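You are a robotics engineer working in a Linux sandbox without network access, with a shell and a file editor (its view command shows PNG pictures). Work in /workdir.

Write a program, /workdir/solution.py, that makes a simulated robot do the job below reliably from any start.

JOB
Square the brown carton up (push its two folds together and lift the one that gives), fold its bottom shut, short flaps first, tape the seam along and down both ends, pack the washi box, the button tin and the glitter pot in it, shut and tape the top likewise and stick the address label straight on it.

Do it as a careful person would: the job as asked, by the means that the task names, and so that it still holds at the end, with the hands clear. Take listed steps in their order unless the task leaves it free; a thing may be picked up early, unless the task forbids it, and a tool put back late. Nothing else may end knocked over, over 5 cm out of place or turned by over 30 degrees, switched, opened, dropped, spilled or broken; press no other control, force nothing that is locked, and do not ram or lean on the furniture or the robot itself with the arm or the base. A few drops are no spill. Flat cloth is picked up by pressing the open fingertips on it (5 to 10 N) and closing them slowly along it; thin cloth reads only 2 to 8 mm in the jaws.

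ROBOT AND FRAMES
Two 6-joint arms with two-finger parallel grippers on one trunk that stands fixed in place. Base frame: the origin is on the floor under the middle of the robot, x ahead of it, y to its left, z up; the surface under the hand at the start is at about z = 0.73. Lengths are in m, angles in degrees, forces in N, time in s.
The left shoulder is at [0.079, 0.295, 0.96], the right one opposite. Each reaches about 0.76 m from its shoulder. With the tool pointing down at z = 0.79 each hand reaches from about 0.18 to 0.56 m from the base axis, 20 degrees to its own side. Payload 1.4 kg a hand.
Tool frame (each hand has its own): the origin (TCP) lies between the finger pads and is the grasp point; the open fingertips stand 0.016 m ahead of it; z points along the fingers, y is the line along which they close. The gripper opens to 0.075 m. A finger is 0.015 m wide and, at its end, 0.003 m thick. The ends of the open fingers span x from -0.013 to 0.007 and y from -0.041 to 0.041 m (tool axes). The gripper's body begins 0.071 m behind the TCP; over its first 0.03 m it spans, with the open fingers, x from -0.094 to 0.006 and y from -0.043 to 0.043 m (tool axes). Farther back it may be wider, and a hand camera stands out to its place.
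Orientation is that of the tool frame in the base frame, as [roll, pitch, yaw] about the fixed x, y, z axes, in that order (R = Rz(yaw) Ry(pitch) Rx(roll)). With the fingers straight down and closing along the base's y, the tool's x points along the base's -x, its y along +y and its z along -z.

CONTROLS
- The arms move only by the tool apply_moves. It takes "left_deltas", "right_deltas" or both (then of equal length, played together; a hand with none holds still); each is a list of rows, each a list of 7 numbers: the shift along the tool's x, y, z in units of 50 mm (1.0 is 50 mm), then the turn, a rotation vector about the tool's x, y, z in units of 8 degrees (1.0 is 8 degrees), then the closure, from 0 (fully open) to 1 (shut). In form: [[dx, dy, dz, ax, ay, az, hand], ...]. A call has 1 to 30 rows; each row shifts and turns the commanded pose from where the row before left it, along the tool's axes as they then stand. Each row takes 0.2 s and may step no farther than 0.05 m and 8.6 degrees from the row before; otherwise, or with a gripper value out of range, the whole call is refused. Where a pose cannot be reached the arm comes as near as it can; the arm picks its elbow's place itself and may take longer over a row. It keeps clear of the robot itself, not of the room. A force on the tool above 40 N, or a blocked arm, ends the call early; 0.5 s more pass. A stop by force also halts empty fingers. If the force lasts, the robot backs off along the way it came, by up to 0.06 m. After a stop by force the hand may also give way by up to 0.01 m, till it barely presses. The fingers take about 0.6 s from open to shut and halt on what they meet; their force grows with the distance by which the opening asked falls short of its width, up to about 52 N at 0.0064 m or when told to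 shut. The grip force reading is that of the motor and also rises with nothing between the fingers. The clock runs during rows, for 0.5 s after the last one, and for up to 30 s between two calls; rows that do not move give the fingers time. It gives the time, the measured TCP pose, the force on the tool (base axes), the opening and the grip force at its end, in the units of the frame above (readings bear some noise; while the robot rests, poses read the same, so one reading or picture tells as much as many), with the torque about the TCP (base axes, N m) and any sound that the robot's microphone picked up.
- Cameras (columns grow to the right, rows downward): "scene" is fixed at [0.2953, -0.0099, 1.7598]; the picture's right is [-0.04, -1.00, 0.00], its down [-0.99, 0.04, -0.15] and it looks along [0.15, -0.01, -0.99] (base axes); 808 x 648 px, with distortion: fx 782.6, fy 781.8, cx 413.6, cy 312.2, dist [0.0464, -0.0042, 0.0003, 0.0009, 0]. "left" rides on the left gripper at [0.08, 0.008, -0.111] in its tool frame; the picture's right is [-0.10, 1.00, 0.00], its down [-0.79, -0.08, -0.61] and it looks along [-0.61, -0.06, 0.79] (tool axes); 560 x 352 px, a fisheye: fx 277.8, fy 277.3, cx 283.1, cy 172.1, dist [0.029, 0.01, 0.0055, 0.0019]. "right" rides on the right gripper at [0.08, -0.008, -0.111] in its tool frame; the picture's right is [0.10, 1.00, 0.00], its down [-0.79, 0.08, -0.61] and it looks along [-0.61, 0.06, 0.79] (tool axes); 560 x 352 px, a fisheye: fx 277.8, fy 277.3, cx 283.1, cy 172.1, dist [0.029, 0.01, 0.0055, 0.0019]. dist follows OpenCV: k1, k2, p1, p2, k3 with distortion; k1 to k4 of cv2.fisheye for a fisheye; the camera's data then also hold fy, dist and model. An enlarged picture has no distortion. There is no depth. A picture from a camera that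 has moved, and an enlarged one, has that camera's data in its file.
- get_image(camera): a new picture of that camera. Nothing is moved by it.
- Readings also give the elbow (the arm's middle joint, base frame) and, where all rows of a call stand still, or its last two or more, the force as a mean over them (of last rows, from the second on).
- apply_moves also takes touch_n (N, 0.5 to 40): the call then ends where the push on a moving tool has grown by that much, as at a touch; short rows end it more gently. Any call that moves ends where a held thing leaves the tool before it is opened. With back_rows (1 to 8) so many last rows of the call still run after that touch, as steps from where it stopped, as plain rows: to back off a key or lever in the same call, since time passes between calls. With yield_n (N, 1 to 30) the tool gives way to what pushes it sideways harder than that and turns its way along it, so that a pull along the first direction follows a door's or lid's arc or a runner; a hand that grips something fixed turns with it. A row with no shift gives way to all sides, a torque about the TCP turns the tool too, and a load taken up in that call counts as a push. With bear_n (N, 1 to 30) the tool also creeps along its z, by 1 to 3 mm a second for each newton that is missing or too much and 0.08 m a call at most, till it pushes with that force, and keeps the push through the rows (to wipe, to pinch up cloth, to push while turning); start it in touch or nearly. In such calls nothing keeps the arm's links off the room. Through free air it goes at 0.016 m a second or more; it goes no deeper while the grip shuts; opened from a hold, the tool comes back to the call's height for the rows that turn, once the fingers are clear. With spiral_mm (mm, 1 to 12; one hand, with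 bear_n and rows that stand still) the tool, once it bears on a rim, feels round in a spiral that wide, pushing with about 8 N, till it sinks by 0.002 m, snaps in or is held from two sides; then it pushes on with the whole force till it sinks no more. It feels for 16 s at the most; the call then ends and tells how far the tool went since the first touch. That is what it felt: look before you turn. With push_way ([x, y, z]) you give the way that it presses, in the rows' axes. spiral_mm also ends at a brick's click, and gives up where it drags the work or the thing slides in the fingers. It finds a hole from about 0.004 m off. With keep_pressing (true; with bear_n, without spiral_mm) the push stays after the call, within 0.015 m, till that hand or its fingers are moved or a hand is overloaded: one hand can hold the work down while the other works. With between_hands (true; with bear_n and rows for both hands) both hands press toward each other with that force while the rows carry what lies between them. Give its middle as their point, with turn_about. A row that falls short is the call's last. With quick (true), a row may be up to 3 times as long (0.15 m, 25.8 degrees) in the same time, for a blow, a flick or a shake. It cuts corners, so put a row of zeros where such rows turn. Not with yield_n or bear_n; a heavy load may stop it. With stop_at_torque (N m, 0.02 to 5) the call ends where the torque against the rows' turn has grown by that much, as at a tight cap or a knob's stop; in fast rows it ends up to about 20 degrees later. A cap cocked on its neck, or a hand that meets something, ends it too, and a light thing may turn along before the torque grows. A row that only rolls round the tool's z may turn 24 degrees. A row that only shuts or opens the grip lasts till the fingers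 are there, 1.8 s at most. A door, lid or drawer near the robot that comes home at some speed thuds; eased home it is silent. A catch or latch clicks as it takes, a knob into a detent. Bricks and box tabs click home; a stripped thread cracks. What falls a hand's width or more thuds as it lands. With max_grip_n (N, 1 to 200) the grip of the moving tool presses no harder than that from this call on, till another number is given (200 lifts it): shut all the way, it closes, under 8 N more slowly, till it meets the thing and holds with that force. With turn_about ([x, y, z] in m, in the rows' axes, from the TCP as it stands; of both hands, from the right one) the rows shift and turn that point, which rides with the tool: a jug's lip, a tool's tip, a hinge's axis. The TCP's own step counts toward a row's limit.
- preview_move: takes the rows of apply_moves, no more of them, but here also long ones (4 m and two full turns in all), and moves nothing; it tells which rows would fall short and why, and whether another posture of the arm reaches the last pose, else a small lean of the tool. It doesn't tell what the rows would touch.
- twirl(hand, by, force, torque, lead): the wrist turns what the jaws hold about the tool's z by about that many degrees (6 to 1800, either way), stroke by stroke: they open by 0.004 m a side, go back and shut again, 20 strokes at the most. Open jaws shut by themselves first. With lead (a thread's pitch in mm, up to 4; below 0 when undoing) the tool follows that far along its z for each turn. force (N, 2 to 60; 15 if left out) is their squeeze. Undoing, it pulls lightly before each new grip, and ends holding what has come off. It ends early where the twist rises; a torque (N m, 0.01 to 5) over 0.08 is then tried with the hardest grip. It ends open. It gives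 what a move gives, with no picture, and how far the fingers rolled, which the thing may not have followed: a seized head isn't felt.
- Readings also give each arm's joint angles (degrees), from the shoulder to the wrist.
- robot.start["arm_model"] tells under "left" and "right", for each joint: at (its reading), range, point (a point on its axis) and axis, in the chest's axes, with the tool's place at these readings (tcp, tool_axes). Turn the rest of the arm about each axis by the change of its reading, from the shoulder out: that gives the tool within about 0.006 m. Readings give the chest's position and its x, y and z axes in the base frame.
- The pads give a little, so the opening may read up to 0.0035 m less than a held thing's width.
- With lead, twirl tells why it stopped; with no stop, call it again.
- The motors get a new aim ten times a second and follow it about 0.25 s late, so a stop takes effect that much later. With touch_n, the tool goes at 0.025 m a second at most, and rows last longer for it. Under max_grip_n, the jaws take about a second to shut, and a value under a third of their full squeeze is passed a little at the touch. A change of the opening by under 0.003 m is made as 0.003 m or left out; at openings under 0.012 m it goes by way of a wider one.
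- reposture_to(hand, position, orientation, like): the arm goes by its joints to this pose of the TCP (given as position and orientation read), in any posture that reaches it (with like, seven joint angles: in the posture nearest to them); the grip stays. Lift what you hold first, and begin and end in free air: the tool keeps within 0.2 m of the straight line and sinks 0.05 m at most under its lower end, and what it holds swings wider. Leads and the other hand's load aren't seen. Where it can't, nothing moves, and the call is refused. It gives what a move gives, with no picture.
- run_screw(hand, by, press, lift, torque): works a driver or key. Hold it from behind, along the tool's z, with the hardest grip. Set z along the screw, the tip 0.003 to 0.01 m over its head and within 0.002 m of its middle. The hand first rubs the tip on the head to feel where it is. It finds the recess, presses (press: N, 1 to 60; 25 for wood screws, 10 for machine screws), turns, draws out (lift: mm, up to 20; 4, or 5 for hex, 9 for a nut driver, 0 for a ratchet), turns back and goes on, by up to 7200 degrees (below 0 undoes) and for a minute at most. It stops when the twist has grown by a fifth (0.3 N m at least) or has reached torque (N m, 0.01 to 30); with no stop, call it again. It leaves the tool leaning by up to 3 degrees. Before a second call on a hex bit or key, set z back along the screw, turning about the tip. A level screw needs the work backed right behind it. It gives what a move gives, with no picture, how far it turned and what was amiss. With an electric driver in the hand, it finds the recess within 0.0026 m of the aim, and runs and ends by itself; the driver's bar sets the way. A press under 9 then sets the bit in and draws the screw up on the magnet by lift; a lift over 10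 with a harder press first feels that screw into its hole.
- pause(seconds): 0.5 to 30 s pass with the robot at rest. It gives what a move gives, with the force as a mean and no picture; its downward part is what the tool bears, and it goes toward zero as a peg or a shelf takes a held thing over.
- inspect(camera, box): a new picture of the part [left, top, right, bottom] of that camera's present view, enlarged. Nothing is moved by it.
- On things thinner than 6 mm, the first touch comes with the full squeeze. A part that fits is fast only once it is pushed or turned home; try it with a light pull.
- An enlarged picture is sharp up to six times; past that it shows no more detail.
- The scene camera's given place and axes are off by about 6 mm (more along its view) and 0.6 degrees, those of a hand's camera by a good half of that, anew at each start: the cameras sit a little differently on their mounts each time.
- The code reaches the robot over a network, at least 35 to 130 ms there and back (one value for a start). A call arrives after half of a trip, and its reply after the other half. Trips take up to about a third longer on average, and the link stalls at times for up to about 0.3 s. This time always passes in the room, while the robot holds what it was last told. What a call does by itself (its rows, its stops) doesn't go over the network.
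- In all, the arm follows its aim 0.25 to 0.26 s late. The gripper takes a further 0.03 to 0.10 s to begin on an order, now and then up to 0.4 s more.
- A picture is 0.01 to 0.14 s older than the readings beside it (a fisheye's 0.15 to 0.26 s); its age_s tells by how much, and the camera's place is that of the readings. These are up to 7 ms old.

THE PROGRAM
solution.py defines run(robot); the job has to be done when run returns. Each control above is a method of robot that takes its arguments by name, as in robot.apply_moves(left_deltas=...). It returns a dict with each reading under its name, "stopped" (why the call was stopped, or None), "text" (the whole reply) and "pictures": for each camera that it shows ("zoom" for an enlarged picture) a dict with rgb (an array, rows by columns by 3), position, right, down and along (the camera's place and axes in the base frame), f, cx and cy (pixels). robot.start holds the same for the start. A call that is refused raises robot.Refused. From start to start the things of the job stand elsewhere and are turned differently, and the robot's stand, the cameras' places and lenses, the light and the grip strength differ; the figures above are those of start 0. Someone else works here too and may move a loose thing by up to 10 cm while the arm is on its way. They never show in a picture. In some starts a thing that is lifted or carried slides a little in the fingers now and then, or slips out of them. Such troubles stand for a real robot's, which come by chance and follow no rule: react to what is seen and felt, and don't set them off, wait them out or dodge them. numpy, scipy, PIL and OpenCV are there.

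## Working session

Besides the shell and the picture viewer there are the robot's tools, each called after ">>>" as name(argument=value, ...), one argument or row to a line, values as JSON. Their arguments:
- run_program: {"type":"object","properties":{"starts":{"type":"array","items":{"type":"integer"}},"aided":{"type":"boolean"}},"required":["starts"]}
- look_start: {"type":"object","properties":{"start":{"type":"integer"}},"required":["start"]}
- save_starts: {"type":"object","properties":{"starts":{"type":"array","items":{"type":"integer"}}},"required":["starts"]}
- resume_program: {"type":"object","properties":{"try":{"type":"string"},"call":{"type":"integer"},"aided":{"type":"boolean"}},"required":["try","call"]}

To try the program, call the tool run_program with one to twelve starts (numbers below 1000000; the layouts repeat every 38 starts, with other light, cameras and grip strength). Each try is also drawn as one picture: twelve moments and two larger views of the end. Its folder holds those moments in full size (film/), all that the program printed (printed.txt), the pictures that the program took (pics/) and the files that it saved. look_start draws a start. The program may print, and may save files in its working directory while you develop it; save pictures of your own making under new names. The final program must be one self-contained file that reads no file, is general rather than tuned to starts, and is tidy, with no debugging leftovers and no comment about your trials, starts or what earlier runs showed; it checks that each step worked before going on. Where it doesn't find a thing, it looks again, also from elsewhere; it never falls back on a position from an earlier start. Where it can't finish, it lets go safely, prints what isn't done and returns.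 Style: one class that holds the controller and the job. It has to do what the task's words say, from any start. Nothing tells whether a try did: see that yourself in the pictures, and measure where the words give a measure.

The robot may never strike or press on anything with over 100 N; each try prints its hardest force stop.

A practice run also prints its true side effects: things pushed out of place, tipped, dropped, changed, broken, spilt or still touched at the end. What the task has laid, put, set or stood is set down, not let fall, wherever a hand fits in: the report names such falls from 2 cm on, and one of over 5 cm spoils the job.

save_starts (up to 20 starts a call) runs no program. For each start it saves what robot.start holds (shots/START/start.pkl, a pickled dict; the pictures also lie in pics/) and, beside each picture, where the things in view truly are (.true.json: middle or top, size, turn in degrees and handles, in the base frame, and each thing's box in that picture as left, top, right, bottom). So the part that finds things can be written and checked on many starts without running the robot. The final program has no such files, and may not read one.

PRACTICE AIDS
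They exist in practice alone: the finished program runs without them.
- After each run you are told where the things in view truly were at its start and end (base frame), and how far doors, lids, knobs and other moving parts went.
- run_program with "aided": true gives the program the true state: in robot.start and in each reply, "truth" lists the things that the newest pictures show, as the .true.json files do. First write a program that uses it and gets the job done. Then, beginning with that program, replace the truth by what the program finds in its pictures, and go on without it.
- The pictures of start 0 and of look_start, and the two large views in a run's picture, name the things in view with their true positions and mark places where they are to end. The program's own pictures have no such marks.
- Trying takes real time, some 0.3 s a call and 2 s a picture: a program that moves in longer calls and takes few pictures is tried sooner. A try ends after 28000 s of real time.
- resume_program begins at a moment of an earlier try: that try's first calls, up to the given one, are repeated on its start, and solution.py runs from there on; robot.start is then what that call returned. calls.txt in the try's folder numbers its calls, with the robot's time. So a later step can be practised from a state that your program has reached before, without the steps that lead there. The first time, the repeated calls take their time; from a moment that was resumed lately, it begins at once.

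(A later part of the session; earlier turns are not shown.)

```bash
cd /workdir && cat src/30_see.py src/60_pack.py
```

```text
    # Looking

    def develop(self, name, picture):
        """Adds to a picture its tints, as they differ from that of the table."""
        camera = dict(picture, **{key: np.array(picture[key], float) for key in ('position', 'right', 'down', 'along')})
        camera['position'] -= self.eye_error * (name == 'scene')
        if name not in self.wood:
            self.wood[name] = table_tint(camera)
        return dict(camera, tints=tints(camera['rgb']) - self.wood[name])

    def look(self, point=None, size=0.55):
        """A picture of the scene camera, enlarged round a point where one is given."""
        if point is None:
            return self.develop('scene', self.robot.get_image(camera='scene')['pictures']['scene'])
        half = self.eye['f'] * size / 2 / np.linalg.norm(point - self.eye['position']) * np.array([1, 0.85])
        corner = np.clip(project(self.eye, point) - half, 0, np.maximum(self.eye['size'] - 2 * half, 0))
        box = np.r_[corner, np.minimum(corner + 2 * half, self.eye['size'])].astype(int).tolist()
        return self.develop('scene', self.robot.inspect(camera='scene', box=box)['pictures']['zoom'])

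    def glance(self, hand):
        return self.develop(hand, self.robot.get_image(camera=hand)['pictures'][hand])

    def peek(self, hand, target, eye, aslant=38):
        """A picture of a hand's camera, taken from a point toward a target that lies so far aslant of the fingers."""
        lens = axes_from([-sin(aslant), -0.06 * SIDE[hand], cos(aslant)], Z)
        turns = [turn(target - eye, roll) @ axes_from(target - eye, X) @ lens.T for roll in range(0, 360, 15)]
        poses = [(eye - axes @ [0.08, 0.008 * SIDE[hand], -0.111], axes) for axes in turns]
        self.closure[hand] = OPEN
        self.travel(hand, *max(poses, key=lambda pose: min(margin(hand, *pose), 700 * clearance(*pose, self.others()))))
        self.wait(0.5)
        return self.glance(hand)

    def overlook(self, hand, point, aside=0):
        """A picture of a place from above, in which the fingers do not hide it."""
        way = flat(point - BASE[hand])
        eye = point - way + turn(Z, aside) @ unit(way) * np.clip(np.linalg.norm(way) - 0.1, 0.2, 0.4) + 0.37 * Z
        return self.peek(hand, point, eye, 19)

    def views(self, point):
        """Pictures of a place from one side after the other."""
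        self.park()
        yield self.look(point, 0.7)
        for aside in (0, -12, 12):
            camera = self.overlook(HANDS[int(point[1] < 0)], point, aside)
            self.park()
            yield camera

    def search(self, name, fit, point):
        """What a fit finds in the first picture that shows a thing, near a point or else anywhere on the table."""
        for near in (point, *(np.array([self.edge + 0.2, y, point[2]]) for y in (-0.1, 0.25, -0.5))):
            for camera in self.views(near):
                found = fit(camera, near)
                if found:
                    return found
        raise RuntimeError(f'the {name} was not found')

    def survey(self):
        """Learns the table's colour in each camera, and finds the table's edge, the wall and the leaflet."""
        left_view, _ = (self.develop(hand, self.robot.start['pictures'][hand]) for hand in HANDS)
        self.park()
        camera = self.look()
        self.eye = dict(camera, rgb=None, tints=None, size=np.array(camera['rgb'].shape[1::-1]))
        self.edge, self.things['wall'], self.things['leaflet'] = find_room(camera, left_view)

    def calibrate(self):
        """Finds how far the scene camera is off, by where it shows the fingertips in front of the flat carton."""
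        errors = []
        for hand, along, heights in (('left', 0.06, (0.2, 0.11)), ('right', -0.2, (0.11, 0.2))):
            self.closure[hand] = SHUT
            ray = unit(self.eye['position'] - self.at(-0.03, along, 0))
            for height in heights:
                point = self.at(-0.03, along, 0) + ray * height / ray[2]
                poses = [tip(point, leaning(hand, lean, forward)) for lean in range(-45, 46, 15) for forward in (0, 15, 30)]
                self.swing(**{hand: max(poses, key=lambda pose: abs(pose[1][:, 1] @ ray) + min(margin(hand, *pose) - 8, 0))})
                shift = fit_fingers(shrunk(self.look(point, 0.2), 2), *self.pose(hand))
                errors.append(shift - ray * shift[2] / ray[2])
            self.park(hand)
        self.eye_error = np.mean(errors, axis=0)

    def find_carton(self, *levels):
        """Looks how the carton is placed. levels tell how it may be: LYING, UPENDED or UPRIGHT. Returns the picture."""
        self.park()
        masked = [cuboid(*feeder_parts(*self.label)[0]._replace(size=(0.2, 0.35, 0))), *gun_parts(self.gun, self.eye['position'])[1:]]
        for _ in range(3):
            near = self.things['carton'].top
            camera = self.look(np.r_[near[:2], TABLE + 0.09], 0.6)
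            fits = {level: fit_tube(camera, masked, near) if level == LYING else fit_carton(camera, masked, level, near)
                    for level in levels or [self.level]}
            self.level = max(fits, key=lambda level: fits[level][0])
            _, self.middle, self.yaw, self.shear, self.flaps = fits[self.level]
            self.things['carton'] = carton_block(self.middle, self.yaw, self.shear, self.flaps)
            if np.linalg.norm((self.things['carton'].top - near)[:2]) < 0.07:
                break
        return camera

    def expect_carton(self, place):
        self.things['carton'] = self.things['carton']._replace(top=np.r_[place[:2], self.things['carton'].top[2]])

    def find_label(self):
        self.label = self.search('label', fit_feeder, self.label[0])
        self.things['feeder'] = Block(self.label[0] + 0.014 * turn(Z, self.label[1]) @ Y, self.label[1], (0.12, 0.142, 0.075))

    def find_thing(self, name):
        seen = self.search(name, lambda camera, near: fit_thing(camera, name, near, 0.25), self.things[name].top)
        self.things[name] = self.resting(seen, seen.top)

    def resting(self, thing, place):
        """A thing as it stands at a place, on the mat or on the table."""
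        on_mat = distance(flat(place), feeder_parts(*self.label)[0]) == 0
        return thing._replace(top=np.r_[place[:2], (MAT if on_mat else TABLE) + thing.size[2]])

    def sight_gun(self, expected):
        """The gun as it shows from over its handle, or from higher up where that is out of reach."""
        hold = self.best_hold(expected) if expected.stance == 'flat' else None
        if hold is None:
            return fit_gun(self.overlook('right', gun_point(expected, GUN_MIDDLE)), expected)
        self.closure['right'] = OPEN
        self.travel('right', *self.gun_grasp(expected, hold, 0.13))
        self.wait(0.5)
        return fit_gun(self.glance('right'), expected)

    def find_gun(self):
        """Looks for the tape gun where it should be, then all over the right of the table, till two looks agree."""
        for place in (None, (0.45, -0.62), (0.4, -0.45), (0.65, -0.55), (0.35, -0.78), (0.6, -0.75), (0.5, -0.2)):
            guess = fit_gun(self.overlook('right', np.r_[place, TABLE]), gun_at(*place, 0)) if place else self.gun
            for _ in range(3):
                seen = guess and self.sight_gun(guess)
                if seen and np.linalg.norm(seen.handle - guess.handle) < 0.05 and seen.stance[:3] == guess.stance[:3]:
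                    self.gun = seen
                    return
                guess = seen
        raise RuntimeError('the tape gun was not found')

    # The goods

    def others(self, name=None):
        return [block for other, block in self.things.items() if other != name]

    def grasp(self, thing, yaw, lean):
        """The pose that takes a thing by its sides, the camera toward yaw + 180 and lowered by the lean."""
        length, width, height = thing.size
        offset = [0.45 * (width - length), 0, FINGERTIP * cos(lean) - 0.011 - 0.2 * height]
        return thing.top + turn(Z, yaw) @ offset, leaning('left', 0, lean, yaw)

    def best_grasp(self, hand, name, thing, leans):
        """Worth, yaw and lean of the best way to take a thing. The worth is below zero where there is none."""
        def worth(yaw, lean):
            position, axes = self.grasp(thing, yaw, lean)
            reach = min(margin(hand, position + up * Z, axes) for up in (0, 0.07)) - 2
            return reach if reach < -8 else min(1.5 * reach, 1000 * clearance(position, axes, blocks) - 5, 20) * (1 - abs(lean) / 150)

        blocks = self.others(name)
        yaws = range(-180, 180, 6) if thing.size[0] == thing.size[1] else (thing.yaw, thing.yaw + 180)
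        return max((worth(yaw, lean), yaw, lean) for yaw in yaws for lean in leans)

    def best_reach(self, name, thing):
        """Worth, yaw, lean and hand of the best way to take a thing from afar."""
        return max((*self.best_grasp(hand, name, thing, (20, 29, 36, 42, 47)), hand) for hand in HANDS)

    def take(self, hand, name, yaw, lean):
        """Lifts a thing a little. False where it turns out to lie elsewhere."""
        thing = self.things[name]
        position, axes = self.grasp(thing, yaw, lean)
        self.closure[hand] = OPEN
        self.travel(hand, position + 0.065 * Z, axes)
        self.trim(hand)
        seen = fit_thing(self.glance(hand), name, thing.top, 0.12)
        if not seen:
            raise InterruptedError(f'the {name} is not where it was')
        if np.linalg.norm(seen.top - thing.top) > 0.025 or abs(wrap(seen.yaw - thing.yaw, 180)) > 12:
            self.things[name] = seen
            return False
        self.move(0.012, **{hand: [(position + seen.top - thing.top + up * Z, axes) for up in (0.045, 0)]})
        self.grip(12, **{hand: SHUT})
        self.taken_from[hand] = self.goal[hand]
        self.shift(0.015, **{hand: 0.07 * Z})
        if min(abs(self.now[hand + '_opening'] - width) for width in GOODS[name]) > 0.007:
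            raise InterruptedError(f'the fingers missed the {name}')
        return True

    def travel(self, hand, position, axes):
        """Goes to a pose by way of a height that clears the open carton."""
        self.rise(hand)
        self.swing(**{hand: (np.r_[position[:2], self.ceiling(position)], axes)})
        if self.ceiling(position) > position[2]:
            self.move(**{hand: (position, axes)})

    def rise(self, *hands):
        for hand in hands:
            height = self.ceiling(self.goal[hand][0]) - self.goal[hand][0][2]
            if height > 0:
                self.lift(height, hand)

    def ceiling(self, position):
        near = distance(np.r_[position[:2], TABLE], self.things['carton'])
        return max(position[2], np.interp(near, [0.1, 0.2], [self.things['carton'].top[2] + 0.07, 0.9]), 0.9)

    def set_down(self, hand, pose):
        """Lowers a held thing from a little above a pose, lets go of it and draws the hand up."""
        self.move(0.015, **{hand: (pose[0] + 0.02 * Z, pose[1])})
        self.trim(hand)
        self.move(0.006, **{hand: (pose[0] - 0.002 * Z, pose[1])})
        self.grip(**{hand: max(1 - (self.now[hand + '_opening'] + 0.013) / SPAN, OPEN)})
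        del self.taken_from[hand]
        self.shift(0.015, **{hand: 0.055 * Z})

    def free_spot(self, hand, name, lean):
        """Where a hand at this lean can put a thing so that the right hand can take it for the carton."""
        best = 0, None, None
        for x in self.place[0] + np.arange(-0.05, 0.11, 0.035):
            for y in np.arange(-0.145, -0.04, 0.02):
                for yaw in range(-120, 121, 30):
                    spot = Block(np.array([x, y, TABLE + GOODS[name][2]]), yaw, GOODS[name])
                    position, axes = self.grasp(spot, yaw, lean)
                    worth = min(1.5 * margin(hand, position + 0.07 * Z, axes) - 3, 1.5 * margin(hand, position, axes) - 3,
                                1000 * clearance(position, axes, self.others(name)) - 5, 25,
                                1000 * min(distance(spot.top, block) for block in self.others(name)) - 500 * spot.size[0] - 15)
                    if worth > best[0]:
                        worth = min(worth, self.best_grasp('right', name, spot, [SLOTS[name][2]])[0])
                        best = max(best, (worth, spot, yaw), key=lambda choice: choice[0])
        return best[1:]

    def bring_near(self, hand, name, yaw, lean):
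        """Moves a thing to where the right hand reaches it with the fingers down."""
        spot, turned = self.free_spot(hand, name, lean)
        if spot is None:
            raise RuntimeError(f'there is no room for the {name} beside the carton')
        if self.take(hand, name, yaw, lean):
            position, axes = self.grasp(spot, turned, lean)
            self.travel(hand, position + 0.06 * Z, axes)
            self.set_down(hand, (position, axes))
            self.things[name] = spot

    def drag(self, hand, top, by, roll, force):
        """Presses the fingertips on the top of a thing and draws it along."""
        position, axes = pressing(hand, top, roll)
        self.closure[hand] = SHUT
        self.travel(hand, position + 0.03 * Z, axes)
        self.trim(hand)
        self.move(0.008, **{hand: [(position, axes)] + [(*pressing(hand, top + part * by, roll), -force * Z) for part in (0, 0.33, 0.67, 1)]})
        self.move(**{hand: (*pressing(hand, top + by + 0.05 * Z, roll), 0 * Z)})

    def finger_way(self, hand, roll, start, end):
        """Poses in which the shut fingers come up to a point on a thing's side and push it to another."""
        way, poses = unit(end - start), []
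        for point in np.linspace(start - 0.015 * way, end, 4):
            axes = pressing(hand, point - 0.025 * way, roll)[1]
            overhang = PUSH_DEPTH * max(way @ axes[:, 2] / axes[2, 2], 0)
            poses.append(tip(point - (0.007 + overhang) * way, axes))
        return poses

    def pushes(self, name, thing):
        """The pushes that a hand can give a thing, each as hand and poses, with the thing as it would lie afterwards."""
        def room(push):
            hand, poses = push
            return min(min(clearance(*pose, blocks, SHUT), margin(hand, *pose) / 200, (pose[1][:, 0] @ way[:, 0] + 0.45) / 20,
                           -0.02 * pose[1][2, 2]) for pose in poses)

        (length, width, _), blocks, mat = thing.size, self.others(name), feeder_parts(*self.label)[0]
        straight = product(range(0, 360, 90 if length > width else 30), [0], (0.035, 0.06))
        turning = product((90, 270) if length > width else (), (0.03, -0.03), [0.045])
        for heading, aside, far in (*straight, *turning):
            way = turn(Z, thing.yaw + heading)
            side = thing.top + way @ [-(width if heading % 180 else length) / 2, aside, -PUSH_DEPTH]
            moved = self.resting(thing._replace(yaw=thing.yaw - 1300 * aside), thing.top + (far - 0.75 * abs(aside)) * way[:, 0])
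            spine = moved.top + np.outer([-0.5, 0, 0.5], (length - width) * turn(Z, moved.yaw) @ X)
            if (min(distance(spine, block).min() for block in blocks) > width / 2 + 0.012 and moved.top[0] > self.edge + 0.09
                    and distance(flat(moved.top), mat) >= min(distance(flat(thing.top), mat), length / 2)):
                push = max(((hand, self.finger_way(hand, roll, side, side + far * way[:, 0])) for hand in HANDS for roll in (-90, 0, 90)), key=room)
                if room(push) > 0:
                    yield push, moved

    def plan_push(self, name):
        """The first of a few pushes that bring a thing to where a hand can take it, or None."""
        plans = [(0, self.things[name], None)]
        for _ in range(4):
            plans = sorted(((self.best_reach(name, moved)[0], moved, first or push) for _, thing, first in plans
                            for push, moved in self.pushes(name, thing)), key=lambda plan: -plan[0])[:4] or plans
            if plans[0][0] > 8:
                break
        return plans[0][2]

    def draw_near(self, name, hand, poses):
        """Pushes a thing that no hand can take a stretch nearer."""
        self.closure[hand] = SHUT
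        self.travel(hand, poses[0][0] + 0.04 * Z, poses[0][1])
        self.trim(hand)
        self.move(0.008, **{hand: poses + poses[-2:-1]})
        self.rise(hand)
        self.find_thing(name)

    def put_in(self, name, yaw):
        """Takes a thing with the right hand and sets it on the carton's floor."""
        across, along, lean = SLOTS[name]

        def over(across, along, up):
            spot = Block(self.at(across, along, 0) * [1, 1, 0] + (FLOOR + GOODS[name][2] + up) * Z, 0, GOODS[name])
            return self.grasp(spot, self.yaw - 90, lean)

        entry = 0.8 * along - 0.007
        if not self.take('right', name, yaw, lean):
            return False
        self.travel('right', *over(0, entry, 0.19))
        self.trim('right')
        self.move(0.02, right=[over(0, entry, 0.08), over(across, along, 0.065)])
        self.set_down('right', over(across, along, 0))
        self.move(0.02, right=[over(0, entry, 0.08), over(0, entry, 0.19)])
        return True

    def is_packed(self, name):
        """Looks for a thing round where it last was, and where it is not there, in the carton and from other sides."""
        def outside(thing):
            return distance(thing.top, self.things['carton']) > 0

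        self.find_carton()
        seen = fit_thing(self.look(self.things[name].top, 0.7), name, self.things[name].top, 0.25)
        if seen and outside(seen):
            self.things[name] = self.resting(seen, seen.top)
            return False
        camera = self.peek('right', self.at(0, 0, -WALL), self.at(0, -0.03, 0.27))
        seen = fit_thing(camera, name, np.r_[self.middle[:2], FLOOR + GOODS[name][2]], HALF_LENGTH, True)
        if seen and not outside(seen):
            return True
        self.find_thing(name)
        return not outside(self.things[name])

    def advance(self, name):
        """Takes a thing one step toward the carton. True where that step has put it in."""
        thing = self.things[name]
        worth, yaw, _ = self.best_grasp('right', name, thing, [SLOTS[name][2]])
        if worth > 3:
            return self.put_in(name, yaw)
        worth, yaw, lean, hand = self.best_reach(name, thing)
        if worth < 1 and (push := self.plan_push(name)):
            self.draw_near(name, *push)
        elif worth > -8:
            self.bring_near(hand, name, yaw, lean)
        else:
            raise RuntimeError(f'the {name} is out of reach')
        return False

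    def pack(self, name):
        for _ in range(16):
            try:
                self.find_carton()
                if not self.advance(name):
                    self.rise(*HANDS)
                    continue
            except InterruptedError:
                self.recover()
            if self.is_packed(name):
                del self.things[name]
                return
        raise RuntimeError(f'the {name} is not in the carton')
```

```bash
cd /workdir && cat src/70_label.py src/80_job.py
```

```text
    # The label

    def pinch(self, middle, yaw, way, tilt, shift):
        """The pose that holds a label by its free end, which points toward yaw - 90, shifted in the label's axes."""
        frame = turn(Z, yaw)
        axes = frame @ turn(Y, -way.slope * np.sign(way.side)) @ turn(X, -tilt) @ turn(Z, way.side) @ axes_from(Y, way.flip * X)
        return tip(middle + frame @ (shift + [0.018 * sin(way.side), -0.041 - 0.007 * abs(sin(way.side)), 0]), axes)

    def peeling(self, way):
        """Poses above the label's free end, before it, on it, and on the way off the feeder."""
        back = -0.04 * turn(Z, 0.7 * way.side) @ Y
        return [self.pinch(*self.label, way, way.tilt, shift) for shift in (
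            back + 0.09 * Z, back, 0 * Z, 0.02 * Z - 0.004 * Y, 0.05 * Z - 0.012 * Y, 0.1 * Z - 0.02 * Y)]

    def laying(self, middle, yaw, way):
        """Poses that lower the drooping label till its far half lies flat."""
        way = way._replace(slope=6 * (abs(way.side) > 45))
        return [self.pinch(middle, yaw, way, tilt, back * Y + up * Z) for back, up, tilt in (
            (0.02, 0.11, 15), (0.018, 0.06, 15), (0.012, 0.04, 20), (0.005, 0.022, 28), (0, 0.009, 33))]

    def plan_laying(self, way, place):
        """Cost, yaw and side of the seam of the best way to lay the label on the carton at a place, and the pinning hand's roll."""
        other, choices = HANDS[way.hand == 'left'], [(np.inf,)]
        for yaw, flap in product(self.yaw + np.arange(0, 360, 10), (np.sign(way.side),) if abs(way.side) > 25 else (1, -1)):
            middle = np.r_[place[:2], UPRIGHT] + flap * LABEL_OFFSET * turn(Z, yaw) @ X
            poses = self.laying(middle, yaw, way)
            reach = min(margin(way.hand, *pose) for pose in poses[::2])
            if reach > 9 and SIDE[way.hand] * poses[-1][1][1, 2] < -0.3 and clearance(*poses[-1], self.others('carton')) > 0.02:
                room, roll = max((gap(poses[-1], pressing(other, middle + 0.035 * turn(Z, yaw) @ Y, roll)), roll) for roll in (-70, 0, 70))
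                if room > 0.01:
                    choices.append((abs(wrap(yaw - self.yaw, 180)) / 10 - min(reach, 25) / 2, yaw, flap, roll))
        return min(choices)

    def plan_label(self):
        """The way in which to pinch the label, the carton's place meanwhile, and how to lay the label there."""
        takes = []
        for way in map(Pinch._make, product(HANDS, range(-100, 101, 10), (0, 8, 16), range(0, 71, 10), (1, -1))):
            if abs(way.side) < 25 or way.flip == np.sign(way.side):
                reach = min(margin(way.hand, *pose) for pose in self.peeling(way)[1:4])
                if reach > 3:
                    steep = np.interp(way.tilt, [0, 18, 50, 70], [18, 0, 32, 120])
                    takes.append((0.4 * abs(way.side) + steep + 2 * way.slope - 2 * min(reach, 12), way))
        for (_, way), y in product(sorted(takes), (self.place[1], -0.25, -0.32, -0.38)):
            place = np.array([self.place[0], y, TABLE])
            blocks = Block(place + WALL * Z, 0, (0.3, 0.3, WALL)), self.things['leaflet'], self.things['wall']
            if min(clearance(*pose, blocks) for pose in self.peeling(way)[1:3]) > 0.015:
                cost, *laying = self.plan_laying(way, place)
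                if laying:
                    return way, place, laying
        raise RuntimeError('the label is out of reach')

    def peel_label(self, way, deeper):
        """Pinches the label's free end and lifts it off; less deeply where the fingers catch the feeder's lip with it."""
        def poses(by):
            return [(position + by * turn(Z, self.label[1]) @ Y, axes) for position, axes in self.peeling(way)]

        hand = way.hand
        self.closure[hand] = 0.47
        self.travel(hand, *poses(0)[0])
        self.move(0.02, **{hand: poses(0)[1]})
        self.trim(hand)
        self.trim(hand)
        for by in deeper - 0.005 * np.arange(7):
            self.move(0.008, **{hand: poses(by)[2]})
            self.grip(**{hand: SHUT})
            if self.now[hand + '_opening'] < 0.0012:
                return self.move(0.008, **{hand: poses(by)[3:]})
            self.grip(**{hand: 0.7})
        raise InterruptedError('the fingers did not get the label alone')

    def lay_label(self, way, yaw, flap, roll):
        """Lays the label on a long flap, straightens it, pins it with the other hand and lets go."""
        hand, other, yaw = way.hand, HANDS[way.hand == 'left'], yaw + wrap(self.yaw - yaw, 180)
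        frame = turn(Z, yaw)
        middle = self.middle + 0.004 * Z + flap * LABEL_OFFSET * frame @ X
        poses = self.laying(middle, yaw, way)
        self.travel(hand, *poses[0])
        self.move(0.015, **{hand: poses[1]})
        self.trim(hand)
        self.move(0.008, **{hand: poses[2:]})
        for _ in range(3):
            seen, turned = fit_label(self.look(middle, 0.3), [middle], yaw) or (middle, yaw)
            if abs(turned - yaw) < 2 and np.linalg.norm(seen - middle) < 0.006:
                break
            position, axes = self.goal[hand]
            back = turn(Z, yaw - turned)
            self.move(0.008, 3, **{hand: (middle + back @ (position - seen), back @ axes)})
        self.pin_label(other, middle, frame, roll)
        self.grip(**{hand: 0.85})
        self.shift(0.008, **{hand: frame @ turn(Z, way.side / 2) @ [0, -0.04, 0.012]})
        self.shift(**{hand: frame @ turn(Z, way.side) @ [0, -0.03, 0.08]})
        self.park(hand)
        self.press_label(other, middle, frame, roll)

    def pin_label(self, hand, middle, frame, roll):
        position, axes = pressing(hand, middle + 0.035 * frame @ Y, roll)
        self.closure[hand] = SHUT
        self.travel(hand, position + 0.04 * Z, axes)
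        self.trim(hand)
        self.move(0.008, **{hand: [(position, axes), (position, axes, -12 * Z)]})

    def press_label(self, hand, middle, frame, roll):
        """Dabs the label down all over, from its pinned end on."""
        self.lift(0.014, hand)
        dabs = []
        for row, along in enumerate(np.linspace(0.046, -0.046, 6)):
            for across in np.array([-0.024, 0, 0.024]) * (-1) ** row:
                position, axes = pressing(hand, middle + frame @ [across, along, 0], roll)
                dabs += [(position + up * Z, axes, -force * Z) for up, force in ((0.014, 0), (0, 12), (0, 12), (0.014, 0))]
        self.move(0.012, **{hand: dabs})
        self.label_pressed = True
        self.lift(0.08, hand)

    def find_laid_label(self):
        """The middle and yaw of the label on the carton, or None."""
        self.find_carton()
        for camera in self.views(self.middle):
            seen = fit_label(camera, [self.at(flap * LABEL_OFFSET, 0, 0.004) for flap in (1, -1)], self.yaw)
            if seen:
                return seen
        return None

    def stick_label(self):
        def attempt():
            if self.laid_label:
                middle, yaw = self.laid_label
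                hand = HANDS[int(middle[1] < 0)]
                self.pin_label(hand, middle, turn(Z, yaw), 0)
                return self.press_label(hand, middle, turn(Z, yaw), 0)
            self.find_label()
            way, place, (yaw, *laying) = self.plan_label()
            for spot in (self.place, place):
                self.arrange(spot, wrap(yaw - self.yaw, 180))
            self.find_label()
            self.peel_label(way, next(depths))
            return self.lay_label(way, yaw, *laying)

        def stuck():
            self.laid_label = self.find_laid_label()
            self.label_pressed &= bool(self.laid_label)
            return self.label_pressed

        depths = iter((-0.001, 0.008, 0.016, 0.008))
        self.insist('sticking the label on', attempt, stuck)
        if abs(self.laid_label[1] - self.yaw) > 8:
            print('The label lies askew.')

    # The job

    def recover(self):
        """Draws the hands back after a stop, and puts down what they still carry."""
        for height in (0.06, 0.04, 0.02, 0):
            self.sag = {hand: (np.zeros(3), np.eye(3)) for hand in HANDS}
            try:
                self.lift(height, *(hand for hand in HANDS if not self.parked(hand)))
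                if self.hold is not None and self.now['right_opening'] > 0.01:
                    self.swing(right=self.gun_grasp(self.gun_rest, self.hold, 0.1))
                    self.lay_gun(self.gun_rest)
                self.hold, self.pivot['right'], self.load['right'] = None, FINGERTIP * Z, (0 * Z, 0 * Z)
                for hand, (position, axes) in list(self.taken_from.items()):
                    if self.now[hand + '_opening'] > 0.01:
                        self.travel(hand, position + 0.06 * Z, axes)
                        self.set_down(hand, (position, axes))
                self.taken_from.clear()
                self.rise(*HANDS)
                return self.park()
            except (InterruptedError, self.robot.Refused):
                continue

    def insist(self, what, step, done, tries=4):
        """Repeats a step till a look shows that it has worked."""
        for _ in range(tries):
            try:
                step()
            except InterruptedError:
                self.recover()
            if done():
                return
        raise RuntimeError(f'{what} did not work')

    def find_goods(self):
        """Looks where the feeder and the goods that are not yet packed are."""
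        self.find_label()
        for name in GOODS.keys() & self.things.keys():
            self.find_thing(name)

    def prepare(self):
        """Looks the table over, chooses the work place and clears the tape gun from it."""
        self.survey()
        self.gun = self.gun_rest = gun_at(np.clip(self.edge + 0.07, 0.3, 0.4), -0.65, 24)
        self.label = np.array([self.edge + 0.27, 0.2, LABEL_HEIGHT]), 0
        self.find_label()
        mat = feeder_parts(*self.label)[0]
        self.things.update({name: Block(mat.top + size[2] * Z, 0, size) for name, size in GOODS.items()},
                           carton=Block(np.array([self.edge + 0.18, -0.24, TABLE]), 0, (0, 0, 0)))
        self.find_carton(LYING)
        self.calibrate()
        self.find_goods()
        nearest = min(self.things[name].top[1] - np.hypot(*self.things[name].size[:2]) / 2 for name in (*GOODS, 'feeder'))
        front = np.array([self.edge, np.clip(nearest - 0.19, -0.21, -0.15), TABLE])
        self.place = np.r_[np.clip(min(max(self.edge + 0.15, 0.435), self.edge + distance(front, self.things['leaflet']) - 0.2), 0.405, 0.47), front[1:]]
        self.bring_gun(self.gun_rest)

    def work_on_carton(self, what, step, done, *levels):
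        """Repeats a step till a look at the carton shows that it has worked."""
        if not done():
            self.insist(what, step, lambda: self.find_carton(*levels) and done(), 7)

    def open_carton(self):
        def attempt():
            for _ in range(3):
                if self.shear < 20 and (np.linalg.norm(self.middle - place) > 0.025 or abs(self.yaw) > 10):
                    self.slide_flat(place)
                    self.find_carton()
            self.square_up(next(gaps))

        place = np.r_[min(max(self.edge + 0.08, 0.415), self.place[0]), self.place[1:]]
        gaps = iter((0.018, 0.027, 0.014, 0.033) * 2)
        self.find_carton()
        self.work_on_carton('squaring the carton', attempt, lambda: self.shear > 75)
        self.work_on_carton('standing the carton up', self.stand_up, lambda: self.level == UPENDED, LYING, UPENDED)

    def fold(self):
        def squarely(step, yaw=8):
            if abs(wrap(yaw - self.yaw, 180)) > 17 or np.linalg.norm((self.middle - self.place)[:2]) > 0.035:
                self.arrange(self.place, wrap(yaw - self.yaw, 180))
            step()

        def short_flaps():
            if self.flaps[2:].max() > next(limits, -4):
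                squarely(self.spread_long_flaps)
                self.find_carton()
            squarely(self.fold_flaps)

        def long_flaps():
            if self.level == UPRIGHT and self.flaps[2:].max() < 35:
                squarely(self.fold_near_flap_first)
            else:
                squarely(self.fold_flaps, 84)

        limits = iter([1 if self.level == UPRIGHT else 5])
        self.work_on_carton('folding the short flaps', short_flaps, lambda: self.flaps[:2].min() > 45)
        self.work_on_carton('folding the long flaps', long_flaps, lambda: self.flaps[2:].min() > 35)

    def tape(self):
        """Tapes the seam from each end in turn. Where the tape does not take, the roller is run a little to either side."""
        def attempt():
            self.bring_gun(self.gun_rest)
            self.find_carton()
            self.fold()
            self.arrange(self.place, wrap(HEADING - self.yaw, 180))
            self.track = track + next(asides)
            self.tape_half()

        for by in (0, -180):
            self.arrange(self.place, wrap(HEADING - self.yaw, 180) + by)
            track, asides = self.track, iter((0, 0, 0.012, -0.012, 0, 0.024, -0.024, 0))
            self.insist('taping', attempt, self.half_taped, 8)

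    def close_bottom(self):
        self.fold()
        self.tape()

    def turn_carton_over(self):
        self.arrange(self.place, wrap(HEADING - self.yaw, 180))
        offsets = iter((0.018, 0.03, 0.04, 0.05) * 2)
        self.work_on_carton('turning the carton over', lambda: self.turn_over(next(offsets)),
                            lambda: self.flaps[2:].max() < 35, UPENDED, UPRIGHT)
        self.level = UPRIGHT

    def pack_goods(self):
        """Packs the goods in their order, but those within reach before one that lies behind them."""
        while rest := [name for name in GOODS if name in self.things]:
            self.find_goods()
            self.pack(next((name for name in rest if self.best_reach(name, self.things[name])[0] >= 1), rest[-1]))

    def close_top(self):
        self.find_carton()
        self.arrange(self.place, wrap(HEADING - self.yaw, 180))
        self.fold()
        self.tape()

    def put_gun_back(self):
        self.find_carton()
        self.arrange(self.place, 0)
        self.bring_gun(self.gun_home)

    def work(self):
        steps = [self.prepare, self.open_carton, self.close_bottom, self.turn_carton_over, self.pack_goods, self.close_top,
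                 self.stick_label, self.put_gun_back]
        try:
            while steps:
                steps[0]()
                steps.pop(0)
            self.park()
        except (RuntimeError, InterruptedError, self.robot.Refused) as trouble:
            print(f'Stopped because {trouble}. Not done:', ', '.join(step.__name__.replace('_', ' ') for step in steps))
            self.recover()
```

```bash
cd /workdir && cat src/40_carton.py
```

```text
    # The carton

    def plant(self, hand):
        """Lowers the fingertips in small steps till they lag behind their aim or bear on something."""
        least, free = np.inf, self.now[hand + '_contact_force'][2]
        for _ in range(16):
            self.shift(**{hand: -0.003 * Z})
            lag = self.lag(hand)[2]
            if lag - least > 0.004 or self.now[hand + '_contact_force'][2] > min(free, 4) + 13:
                return self.tip_of(hand)[2]
            least = min(least, lag + 0.001)
        raise InterruptedError('the fingertips did not meet the table')

    def fork(self):
        """Parts the right hand's fingers: the outer one is to push the fold, the inner one keeps it from climbing."""
        self.closure['right'], self.pivot['right'] = 1 - FORK / SPAN, FINGERTIP * Z - FORK / 2 * Y

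    def catch_fold(self, spot, along):
        """Pushes the right hand's fingertip from a spot against the fold. False where it passes over it."""
        axes = self.goal['right'][1]
        self.move(right=[self.reaching('right', spot - 0.01 * along + up * Z, axes) for up in (0.03, 0)])
        for _ in range(2):
            self.shift(right=0.005 * along)
            self.trim('right')
        slack = (self.tip_of('left') - self.tip_of('right')) @ along - 2 * (HALF_LENGTH + HALF_WIDTH)
        for step in (slack + 0.035, 0.01, 0.01, 0.01, 0.01, 0.01):
            self.shift(0.005, right=step * along)
            if self.lag('right') @ along < -0.015:
                return True
        return False

    def raise_fold(self, along, most):
        """Presses the folds together and lifts the right one.

        Returns 0 where the carton has opened, 1 where it stayed flat and -1 where the finger slipped over it."""
        def station(angle, force):
            raised = start['right'] + 0.16 * ((1 - cos(angle)) * along + (sin(angle) - sin(2)) * Z)
            return {'left': (*tip(start['left'], self.goal['left'][1]), -0.75 * force * along),
                    'right': (*self.reaching('right', raised, self.goal['right'][1]), force * along)}

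        start = {hand: self.tip_of(hand) - self.lag(hand) * Z for hand in HANDS}
        for angle, force in ((2, 10), (5, 12), (8, 0.8 * most), (9, most), (14, 16), (22, 13), (32, 9), (45, 5)):
            start['left'][2] += np.clip((self.now['left_contact_force'][2] - 11) / 4000, -0.001, 0.003)
            self.move(0.008, 3, **station(angle, force))
            apart = (self.lag('left') - self.lag('right')) @ along
            if apart < -0.03 and angle > 14:
                raise InterruptedError('the finger slipped off the half open carton')
            if not -0.03 < apart < 0.015:
                self.through([station(lower, 0) for lower in np.linspace(angle, 8, 3)], 0.012)
                return np.sign(apart)
        return 0

    def slide_flat(self, place):
        """Draws the flat carton to a place under two fingertips."""
        def station(middle, yaw, up):
            return {hand: tip(middle + turn(Z, yaw) @ [-0.03, along, 0] + up * Z, leaning(hand, 12, 18))
                    for hand, along in (('left', 0.04), ('right', -0.19))}

        middle, yaw = self.middle, self.yaw
        self.closure.update(left=SHUT, right=SHUT)
        self.swing(**station(middle, yaw, 0.16))
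        self.move(**station(middle, yaw, 0.035))
        self.trim(*HANDS)
        self.move(**station(middle, yaw, 0.022))
        depth = {hand: self.plant(hand) - TABLE for hand in HANDS}
        self.move(0.012, **{hand: [(*station(middle + (place - middle) * part, yaw * (1 - part), depth[hand])[hand], -9 * Z)
                                   for part in (0, 0.33, 0.67, 1)] for hand in HANDS})
        self.shift(0.012, **{hand: -self.lag(hand) * [1, 1, 0] for hand in HANDS})
        self.lift(0.12, *HANDS)

    def stop_fold(self, gap):
        """Plants the left fingertips a gap away from the carton's left fold. Returns how far across the carton they stand."""
        def pose(across, lean, forward, roll, up=0):
            return tip(self.at(across, HALF_LENGTH + gap, up), leaning('left', lean, forward, self.yaw) @ turn(Z, roll))

        def room(stance):
            position, axes = pose(*stance)
            tube = distance(balls(position, axes, SHUT), Block(self.at(0, gap, 0.16), self.yaw, (0.256, 0.23))) - HAND_BALLS[:, 3]
            free = min(clearance(position + aside * Y, axes, self.others('carton'), SHUT) + aside / 2 for aside in (0, 0.02))
            return (min(free, tube[6:].min() + 0.015, (margin('left', position, axes) - 3) / 300, 0.018)
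                    - abs(np.subtract(stance, (0, 32, 8, 0))) @ [0.04, 1e-4, 1e-4, 1e-4])

        stance = max(product((0, -0.025, 0.025), (24, 32, 40), (8, 20, 32), (0, -15, -30)), key=room)
        self.closure['left'] = SHUT
        self.swing(left=pose(*stance, 0.16))
        self.move(left=pose(*stance, 0.028))
        self.trim('left')
        self.shift(left=-0.01 * Z)
        self.plant('left')
        return stance[0]

    def open_tube(self, across):
        """Opens the flat carton half way, trying the fold at several heights. Returns where its lower right fold is."""
        spot, along, axes = self.at(across, -0.289, 0), turn(Z, self.yaw) @ Y, leaning('right', 20, 0, self.yaw)
        self.closure['right'] = SHUT
        self.swing(right=tip(spot + 0.16 * Z, axes))
        self.move(right=tip(spot + 0.028 * Z, axes))
        self.trim('right')
        self.shift(right=-0.014 * Z)
        spot[2] = self.plant('right') + 0.012 + 0.16 * sin(self.shear - 5) * (self.shear > 9)
        self.lift(0.04, 'right')
        self.fork()
        step = -0.0025
        for attempt in range(8):
            higher = self.raise_fold(along, min(19 + 2 * attempt, 25)) if self.catch_fold(spot, along) else -1
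            if not higher:
                return self.tip_of('right') - self.lag('right') - 0.16 * sin(45) * (Z - along)
            step = step if higher * step > 0 else higher * max(0.7 * abs(step), 0.001)
            spot[2] += step
        raise InterruptedError('the carton did not open')

    def square_up(self, gap):
        """Opens the carton into a tube and bends it past square, so that it springs back to nearly square."""
        def wall(angle):
            return 0.16 * (sin(angle) * Z - cos(angle) * along)

        def corner(angle, squeeze=0, press=0):
            part, lean = (np.interp(angle, [45, 85], ends) for ends in ([1, 0.94], [20, 32]))
            return (*self.reaching('right', hinge + part * wall(angle), leaning('right', lean, 5, self.yaw)),
                    squeeze * along - press * unit(wall(angle)))

        def on_top(angle, press=0, inboard=0.11, up=0):
            return (*tip(flat(hinge) + wall(angle) + inboard * along + (stop[2] + 0.007 + up) * Z, leaning('left', 34, 25, self.yaw)),
                    -press * unit(wall(angle)))

        along, across = turn(Z, self.yaw) @ Y, self.stop_fold(gap)
        stop = self.tip_of('left')
        if self.shear < 20:
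            hinge = self.open_tube(across)
        else:
            self.fork()
            hinge = self.at(across, gap - HALF_LENGTH - 0.008, -0.006)
            position, axes, _ = corner(self.shear)
            position = position - (gap + 0.012) * along
            self.swing(right=(position + 0.06 * Z, axes))
            self.trim('right')
            self.move(0.012, right=[(position, axes)] + [corner(angle, 4) for angle in np.linspace(self.shear, 58, 3)])
        self.move(0.012, right=[corner(58, 4), corner(72, 3, 1), corner(85, 1, 4), corner(95, 0, 5)])
        for _ in range(4):
            if self.now['right_contact_force'][2] < 9:
                hinge[2] -= 0.003
                self.move(right=corner(95, 0, 5))
        away = [(*tip(stop + aside * along + up * Z, self.goal['left'][1]), 0 * Z)
                for aside, up in ((0.01, 0.004), (0.024, 0.012), (0.03, 0.09), (0.05, 0.12))]
        self.move(0.02, left=away + [on_top(95, 0, 0.26, 0.03), on_top(95, up=0.03)])
        self.move(0.008, left=on_top(95, 10))
        stages = ((105, 10), (115, 9), (125, 6), (135, 3))
        self.move(0.012, left=[on_top(*stage) for stage in stages], right=[corner(angle, 0, 4) for angle, _ in stages])
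        self.wait(15)
        self.move(0.015, left=[on_top(angle, 3) for angle in (120, 105, 92)], right=[corner(angle, 0, 3) for angle in (120, 105, 92)])
        self.move(0.015, left=on_top(90, up=0.05), right=(corner(88)[0] + 0.05 * Z, *corner(88)[1:]))
        self.pivot['right'] = FINGERTIP * Z

    def stand_up(self):
        """Takes the lying tube by its upper flap and rears it onto its far end."""
        def held(crease, pitch, yaw=0):
            axes = axes_from(turn(Z, yaw) @ turn(Y, pitch) @ X, -turn(Z, yaw) @ Y)
            return crease - 0.05 * axes[:, 2], axes

        def reared(angle):
            return self.place - HALF_WIDTH * X + turn(Y, angle) @ [-FLAP - WALL - 0.004, 0, 0.16]

        crease, yaw = self.at(-WALL / 2, -0.16 * cos(self.shear), 0.16 * sin(self.shear) + 0.004), self.yaw
        ahead, axes = turn(Z, yaw) @ X, held(crease, 28, yaw)[1]
        mouth = crease - 0.047 * ahead + 0.01 * Z
        self.closure['right'] = OPEN
        steep = held(crease, np.interp(crease[0], [0.35, 0.41], [45, 28]), yaw)[1]
        self.swing(right=(mouth - 0.065 * ahead + 0.1 * Z, steep))
        self.move(right=(mouth - 0.065 * ahead + 0.005 * Z, steep))
        self.trim('right')
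        self.move(0.012, right=(mouth, axes))
        self.grip(20, right=SHUT)
        try:
            self.move(0.015, right=[held(crease + 0.05 * Z - 0.03 * ahead, 42, yaw)] + [
                held(reared(angle), pitch) for angle, pitch in ((30, 55), (45, 68), (60, 80), (75, 82), (90, 82))])
        finally:
            self.grip(right=0.5)
            self.shift(right=-0.065 * self.goal['right'][1][:, 2])

    def clasp(self, axle, yaw, reach, force=0):
        """Poses of both hands, their fingertips facing each other along an axle."""
        along = turn(Z, yaw) @ Y
        axes = {hand: leaning(hand, 40, 12, 0.8 * yaw) if SIDE[hand] * yaw > 0
                else leaning(hand, 40 + 0.15 * abs(yaw), 12 + 0.45 * abs(yaw)) for hand in HANDS}
        return {hand: (*tip(axle + SIDE[hand] * reach * along, axes[hand]), -SIDE[hand] * force * along) for hand in HANDS}

    def through(self, stations, step=0.02):
        return self.move(step, **{hand: [station[hand] for station in stations] for hand in HANDS})

    def turn_over(self, offset):
        """Lifts the carton between the fingertips, off its middle, so that its bottom swings down, and rolls it onto the table.

        Where no tape shows on top, an earlier go has left the carton on its side."""
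        def held(ahead, height, reach=HALF_LENGTH, force=12):
            return self.clasp(landing + ahead * X + height * Z, 0, reach, force)

        upended = self.taped_share(self.find_carton(UPENDED), 0.015, 1.8 * HALF_LENGTH) > 0.5
        axle = self.at(-offset, 0, -0.087) if upended else self.at(0.003, 0, -0.1)
        landing = np.array([self.place[0], -0.34, TABLE])
        self.closure.update(left=SHUT, right=SHUT)
        self.swing(**self.clasp(axle + 0.135 * Z, self.yaw, HALF_LENGTH + 0.05))
        self.move(**self.clasp(axle, self.yaw, HALF_LENGTH + 0.03))
        self.trim(*HANDS)
        self.through([self.clasp(axle + up * Z, self.yaw, HALF_LENGTH, force) for up, force in ((0, 0), (0, 12), (0.085, 12))], 0.008)
        self.through([held(-0.08, 0.175), held(-0.085, 0.153)], 0.012)
        self.wait(1.5)
        self.through([held(-0.045, 0.131), held(-0.005, 0.106), held(0.018, 0.082), held(0.018, 0.082, force=0)], 0.008)
        self.expect_carton(landing)
        self.through([held(0.018, 0.084, HALF_LENGTH + 0.035, 0), held(0.018, 0.21, HALF_LENGTH + 0.05, 0)])

    def slide(self, place, by):
        """Takes the standing carton between the fingertips, draws it to a place and turns it.

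        Returns the angle by which it was turned, which the reach of the arms may keep below the one asked."""
        grip = wrap(self.yaw + np.clip(by, -16, 16), 90) - np.clip(by, -16, 16)
        half = HALF_LENGTH if abs(wrap(grip - self.yaw, 180)) < 45 else HALF_WIDTH
        by = np.clip(grip + by, -48, 48) - grip
        middle, clear = self.middle - 0.028 * Z, 0.065 + 0.045 * cos(self.flaps.min())
        way = (place - middle) * [1, 1, 0]
        self.closure.update(left=SHUT, right=SHUT)
        self.swing(**self.clasp(middle + clear * Z, grip, half + 0.035))
        self.move(**self.clasp(middle, grip, half + 0.028))
        self.trim(*HANDS)
        self.move(0.012, **self.clasp(middle, grip, half - 0.01))
        self.through([self.clasp(middle + way * part, grip + by * part, half - 0.01) for part in np.linspace(0.2, 1, 5)]
                     + [self.clasp(middle + way, grip + by, half + 0.025)], 0.012)
        self.expect_carton(place)
        self.move(**self.clasp(middle + way + clear * Z, grip + by, half + 0.03))
        return by

    def arrange(self, place, by):
        """Brings the standing carton to a place and turns it by an angle, in as many goes as it takes."""
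        for _ in range(8):
            if abs(by) < 8 and np.linalg.norm((self.middle - place)[:2]) < 0.022:
                return
            before = self.yaw
            asked = self.slide(place, by)
            self.find_carton()
            by -= asked + wrap(self.yaw - before - asked, 180)
        raise RuntimeError('the carton could not be brought into place')

    def at(self, across, along, up):
        """A point given from the middle of the carton's rim, or of its lower wall while it lies."""
        return self.middle + turn(Z, self.yaw) @ [across, along, up]

    def spread_long_flaps(self):
        """Bends the long flaps a little outward, so that the short ones pass between them."""
        def station(across, up):
            return {'left': tip(self.at(-across, 0.03, up), leaning('left', 38, 0, self.yaw)),
                    'right': tip(self.at(across, 0.03, up), leaning('right', 30, 25, self.yaw))}

        self.closure.update(left=SHUT, right=SHUT)
        self.swing(left=tip(self.at(-0.055, 0.11, 0.12), leaning('left', 38, 0)),
                   right=tip(self.at(0.04, -0.08, 0.12), leaning('right', 30, 25)))
        self.through([station(0.05, 0.11), station(0.05, 0.06)])
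        self.through([station(0.106, 0.06), station(0.05, 0.06), station(0.05, 0.11)], 0.012)

    def beside(self, hand, along, up):
        """A point given from the middle of the rim, toward the wall that faces a hand."""
        return self.middle + turn(Z, wrap(self.yaw, 90)) @ [0, SIDE[hand] * along, up]

    def fold_lone_flap(self, half, deepest, hand, other):
        """Bends one flap in, while the other hand backs the opposite wall."""
        def station(angle, radius, out, up):
            points = {hand: (half - radius * sin(angle), radius * cos(angle)), other: (half + out, up)}
            return {name: tip(self.beside(name, *point), leaning(name, 32, 15)) for name, point in points.items()}

        self.closure.update(left=SHUT, right=SHUT)
        self.swing(**station(-30, 0.11, 0.04, 0.09))
        self.move(**station(-35, 0.06, 0.03, -0.018))
        self.trim(*HANDS)
        for angles in ((-20, -5, 10, 25), (40, 55), np.linspace(70, min(deepest, 115), 3)):
            self.through([station(angle, 0.06, np.interp(angle, [-20, 10, 100], [0.012, -0.004, 0.008]), -0.018) for angle in angles], 0.012)
            self.urge(*HANDS)
        self.wait(10)
        self.push.update(left=0 * Z, right=0 * Z)
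        self.through([station(70, 0.06, 0.03, -0.018), station(20, 0.12, 0.04, 0.1)])

    def fold_pair(self, half, deepest):
        """Bends two opposite flaps in with the inner fingers."""
        def station(angle, further=0):
            radius = further + np.interp(angle, [40, 90, 150], [0.06, 0.05, 0.06])
            axes = {hand: leaning(hand, np.interp(angle, [90, 150], [28, 16]), 15, wrap(self.yaw, 90)) for hand in HANDS}
            return {hand: (*tip(self.beside(hand, half - radius * sin(angle), radius * cos(angle))
                                + SIDE[hand] * SPAN / 2 * axes[hand][:, 1], axes[hand]), 0 * Z) for hand in HANDS}

        self.closure.update(left=OPEN, right=OPEN)
        self.swing(**station(-20, 0.06))
        self.move(**station(-30))
        self.trim(*HANDS)
        self.through([station(angle) for angle in range(-20, 41, 15)], 0.012)
        if (self.lag('left') - self.lag('right'))[1] > 0.05:
            self.through([station(-30), station(-20, 0.06)])
            raise InterruptedError('the flaps are jammed')
        self.through([station(angle) for angle in np.linspace(55, deepest, 7)], 0.012)
        self.urge(*HANDS)
        self.wait(10)
        self.through([station(angle) for angle in np.linspace(deepest, 40, 5)] + [station(20, 0.07)])

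    def fold_flaps(self):
        """Folds the two flaps that face the hands, the bottom's short ones so far that they spring back to level."""
        if abs(self.yaw) < 45:
            angles, half, deepest = self.flaps[:2], HALF_LENGTH, 151 if self.level == UPENDED else 115
        else:
            angles, half, deepest = self.flaps[[3, 2] if self.yaw > 0 else [2, 3]], HALF_WIDTH, 98
        if np.ptp(angles) > 25:
            self.fold_lone_flap(half - 0.002, deepest, *(HANDS[flap] for flap in np.argsort(angles)))
        else:
            self.fold_pair(half - 0.002, deepest)

    def fold_near_flap_first(self):
        """Folds the long flaps over short ones that the goods have kept from being bent far.

        The right hand holds the short flaps down till the near flap covers them, then fetches the far one."""
        def near(angle, radius=0.066, force=0, lean=0):
            return (*tip(self.at(radius * sin(angle) - 0.086, 0.058, radius * cos(angle)), leaning('left', 32, lean, self.yaw)),
                    force * turn(Z, self.yaw) @ [cos(angle), 0, -sin(angle)])

        def far(angle, radius=0.06, force=0):
            axes = leaning('right', 35, np.interp(angle, [20, 90], [24, 10]), self.yaw)
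            return (*tip(self.at(0.086 - radius * sin(angle), 0.03, radius * cos(angle)), axes),
                    force * turn(Z, self.yaw) @ [-cos(angle), 0, -sin(angle)])

        bar, ahead, pull = slanting('right', 50, 10, self.yaw), turn(Z, self.yaw) @ X, 3
        self.closure.update(left=SHUT, right=SHUT)
        self.swing(left=near(-21, 0.14), right=tip(self.at(0.03, 0.052, 0.12), bar))
        self.trim(*HANDS)
        self.move(0.015, left=near(-28, 0.085), right=tip(self.at(0.034, 0.052, -0.022), bar))
        self.move(0.008, left=[near(-19, 0.061), near(-6, 0.052), near(20, 0.05), near(56, 0.056)],
                  right=[(*self.goal['right'], -force * ahead) for force in (0, 0, 1, 2)])
        slip = np.clip(-self.lag('left') @ ahead, 0, 0.025) * ahead
        self.move(right=(*tip(self.at(0.04, 0, 0.12), bar), 0 * Z))
        self.swing(right=far(0, 0.13))
        self.move(right=[(position + slip, axes) for position, axes, _ in (far(-18, 0.12), far(-36, 0.072))] + [far(-18)])
        self.move(0.008, left=[near(60, 0.062, 2), near(68, force=4), near(78, force=6), near(92, force=9)],
                  right=[far(-6, force=2), far(0, force=3), far(0, force=2), far(-3)])
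        position, axes, push = near(92, 0.06, 13, 28)
        self.move(0.008, left=(position + np.clip(self.lag('left')[2], -0.01, 0.014) * Z, axes, push))
        for angle, force in ((15, 1), (35, 3), (42, 3), (50, 4), (62, 5), (76, 6), (92, 8)):
            position, axes, push = far(angle, np.interp(angle, [15, 50, 76], [0.06, 0.048, 0.052]), force)
            push -= pull * min(1.4 * cos(angle), 1) * ahead
            self.move(0.012, left=(*self.goal['left'], -0.6 * flat(push) - 15 * Z), right=(position, axes, push))
            pull = np.clip(pull + 250 * self.lag('right') @ ahead, 0, 12)
        self.wait(10)
        self.move(left=near(25, 0.1, lean=15), right=far(20, 0.11))
```

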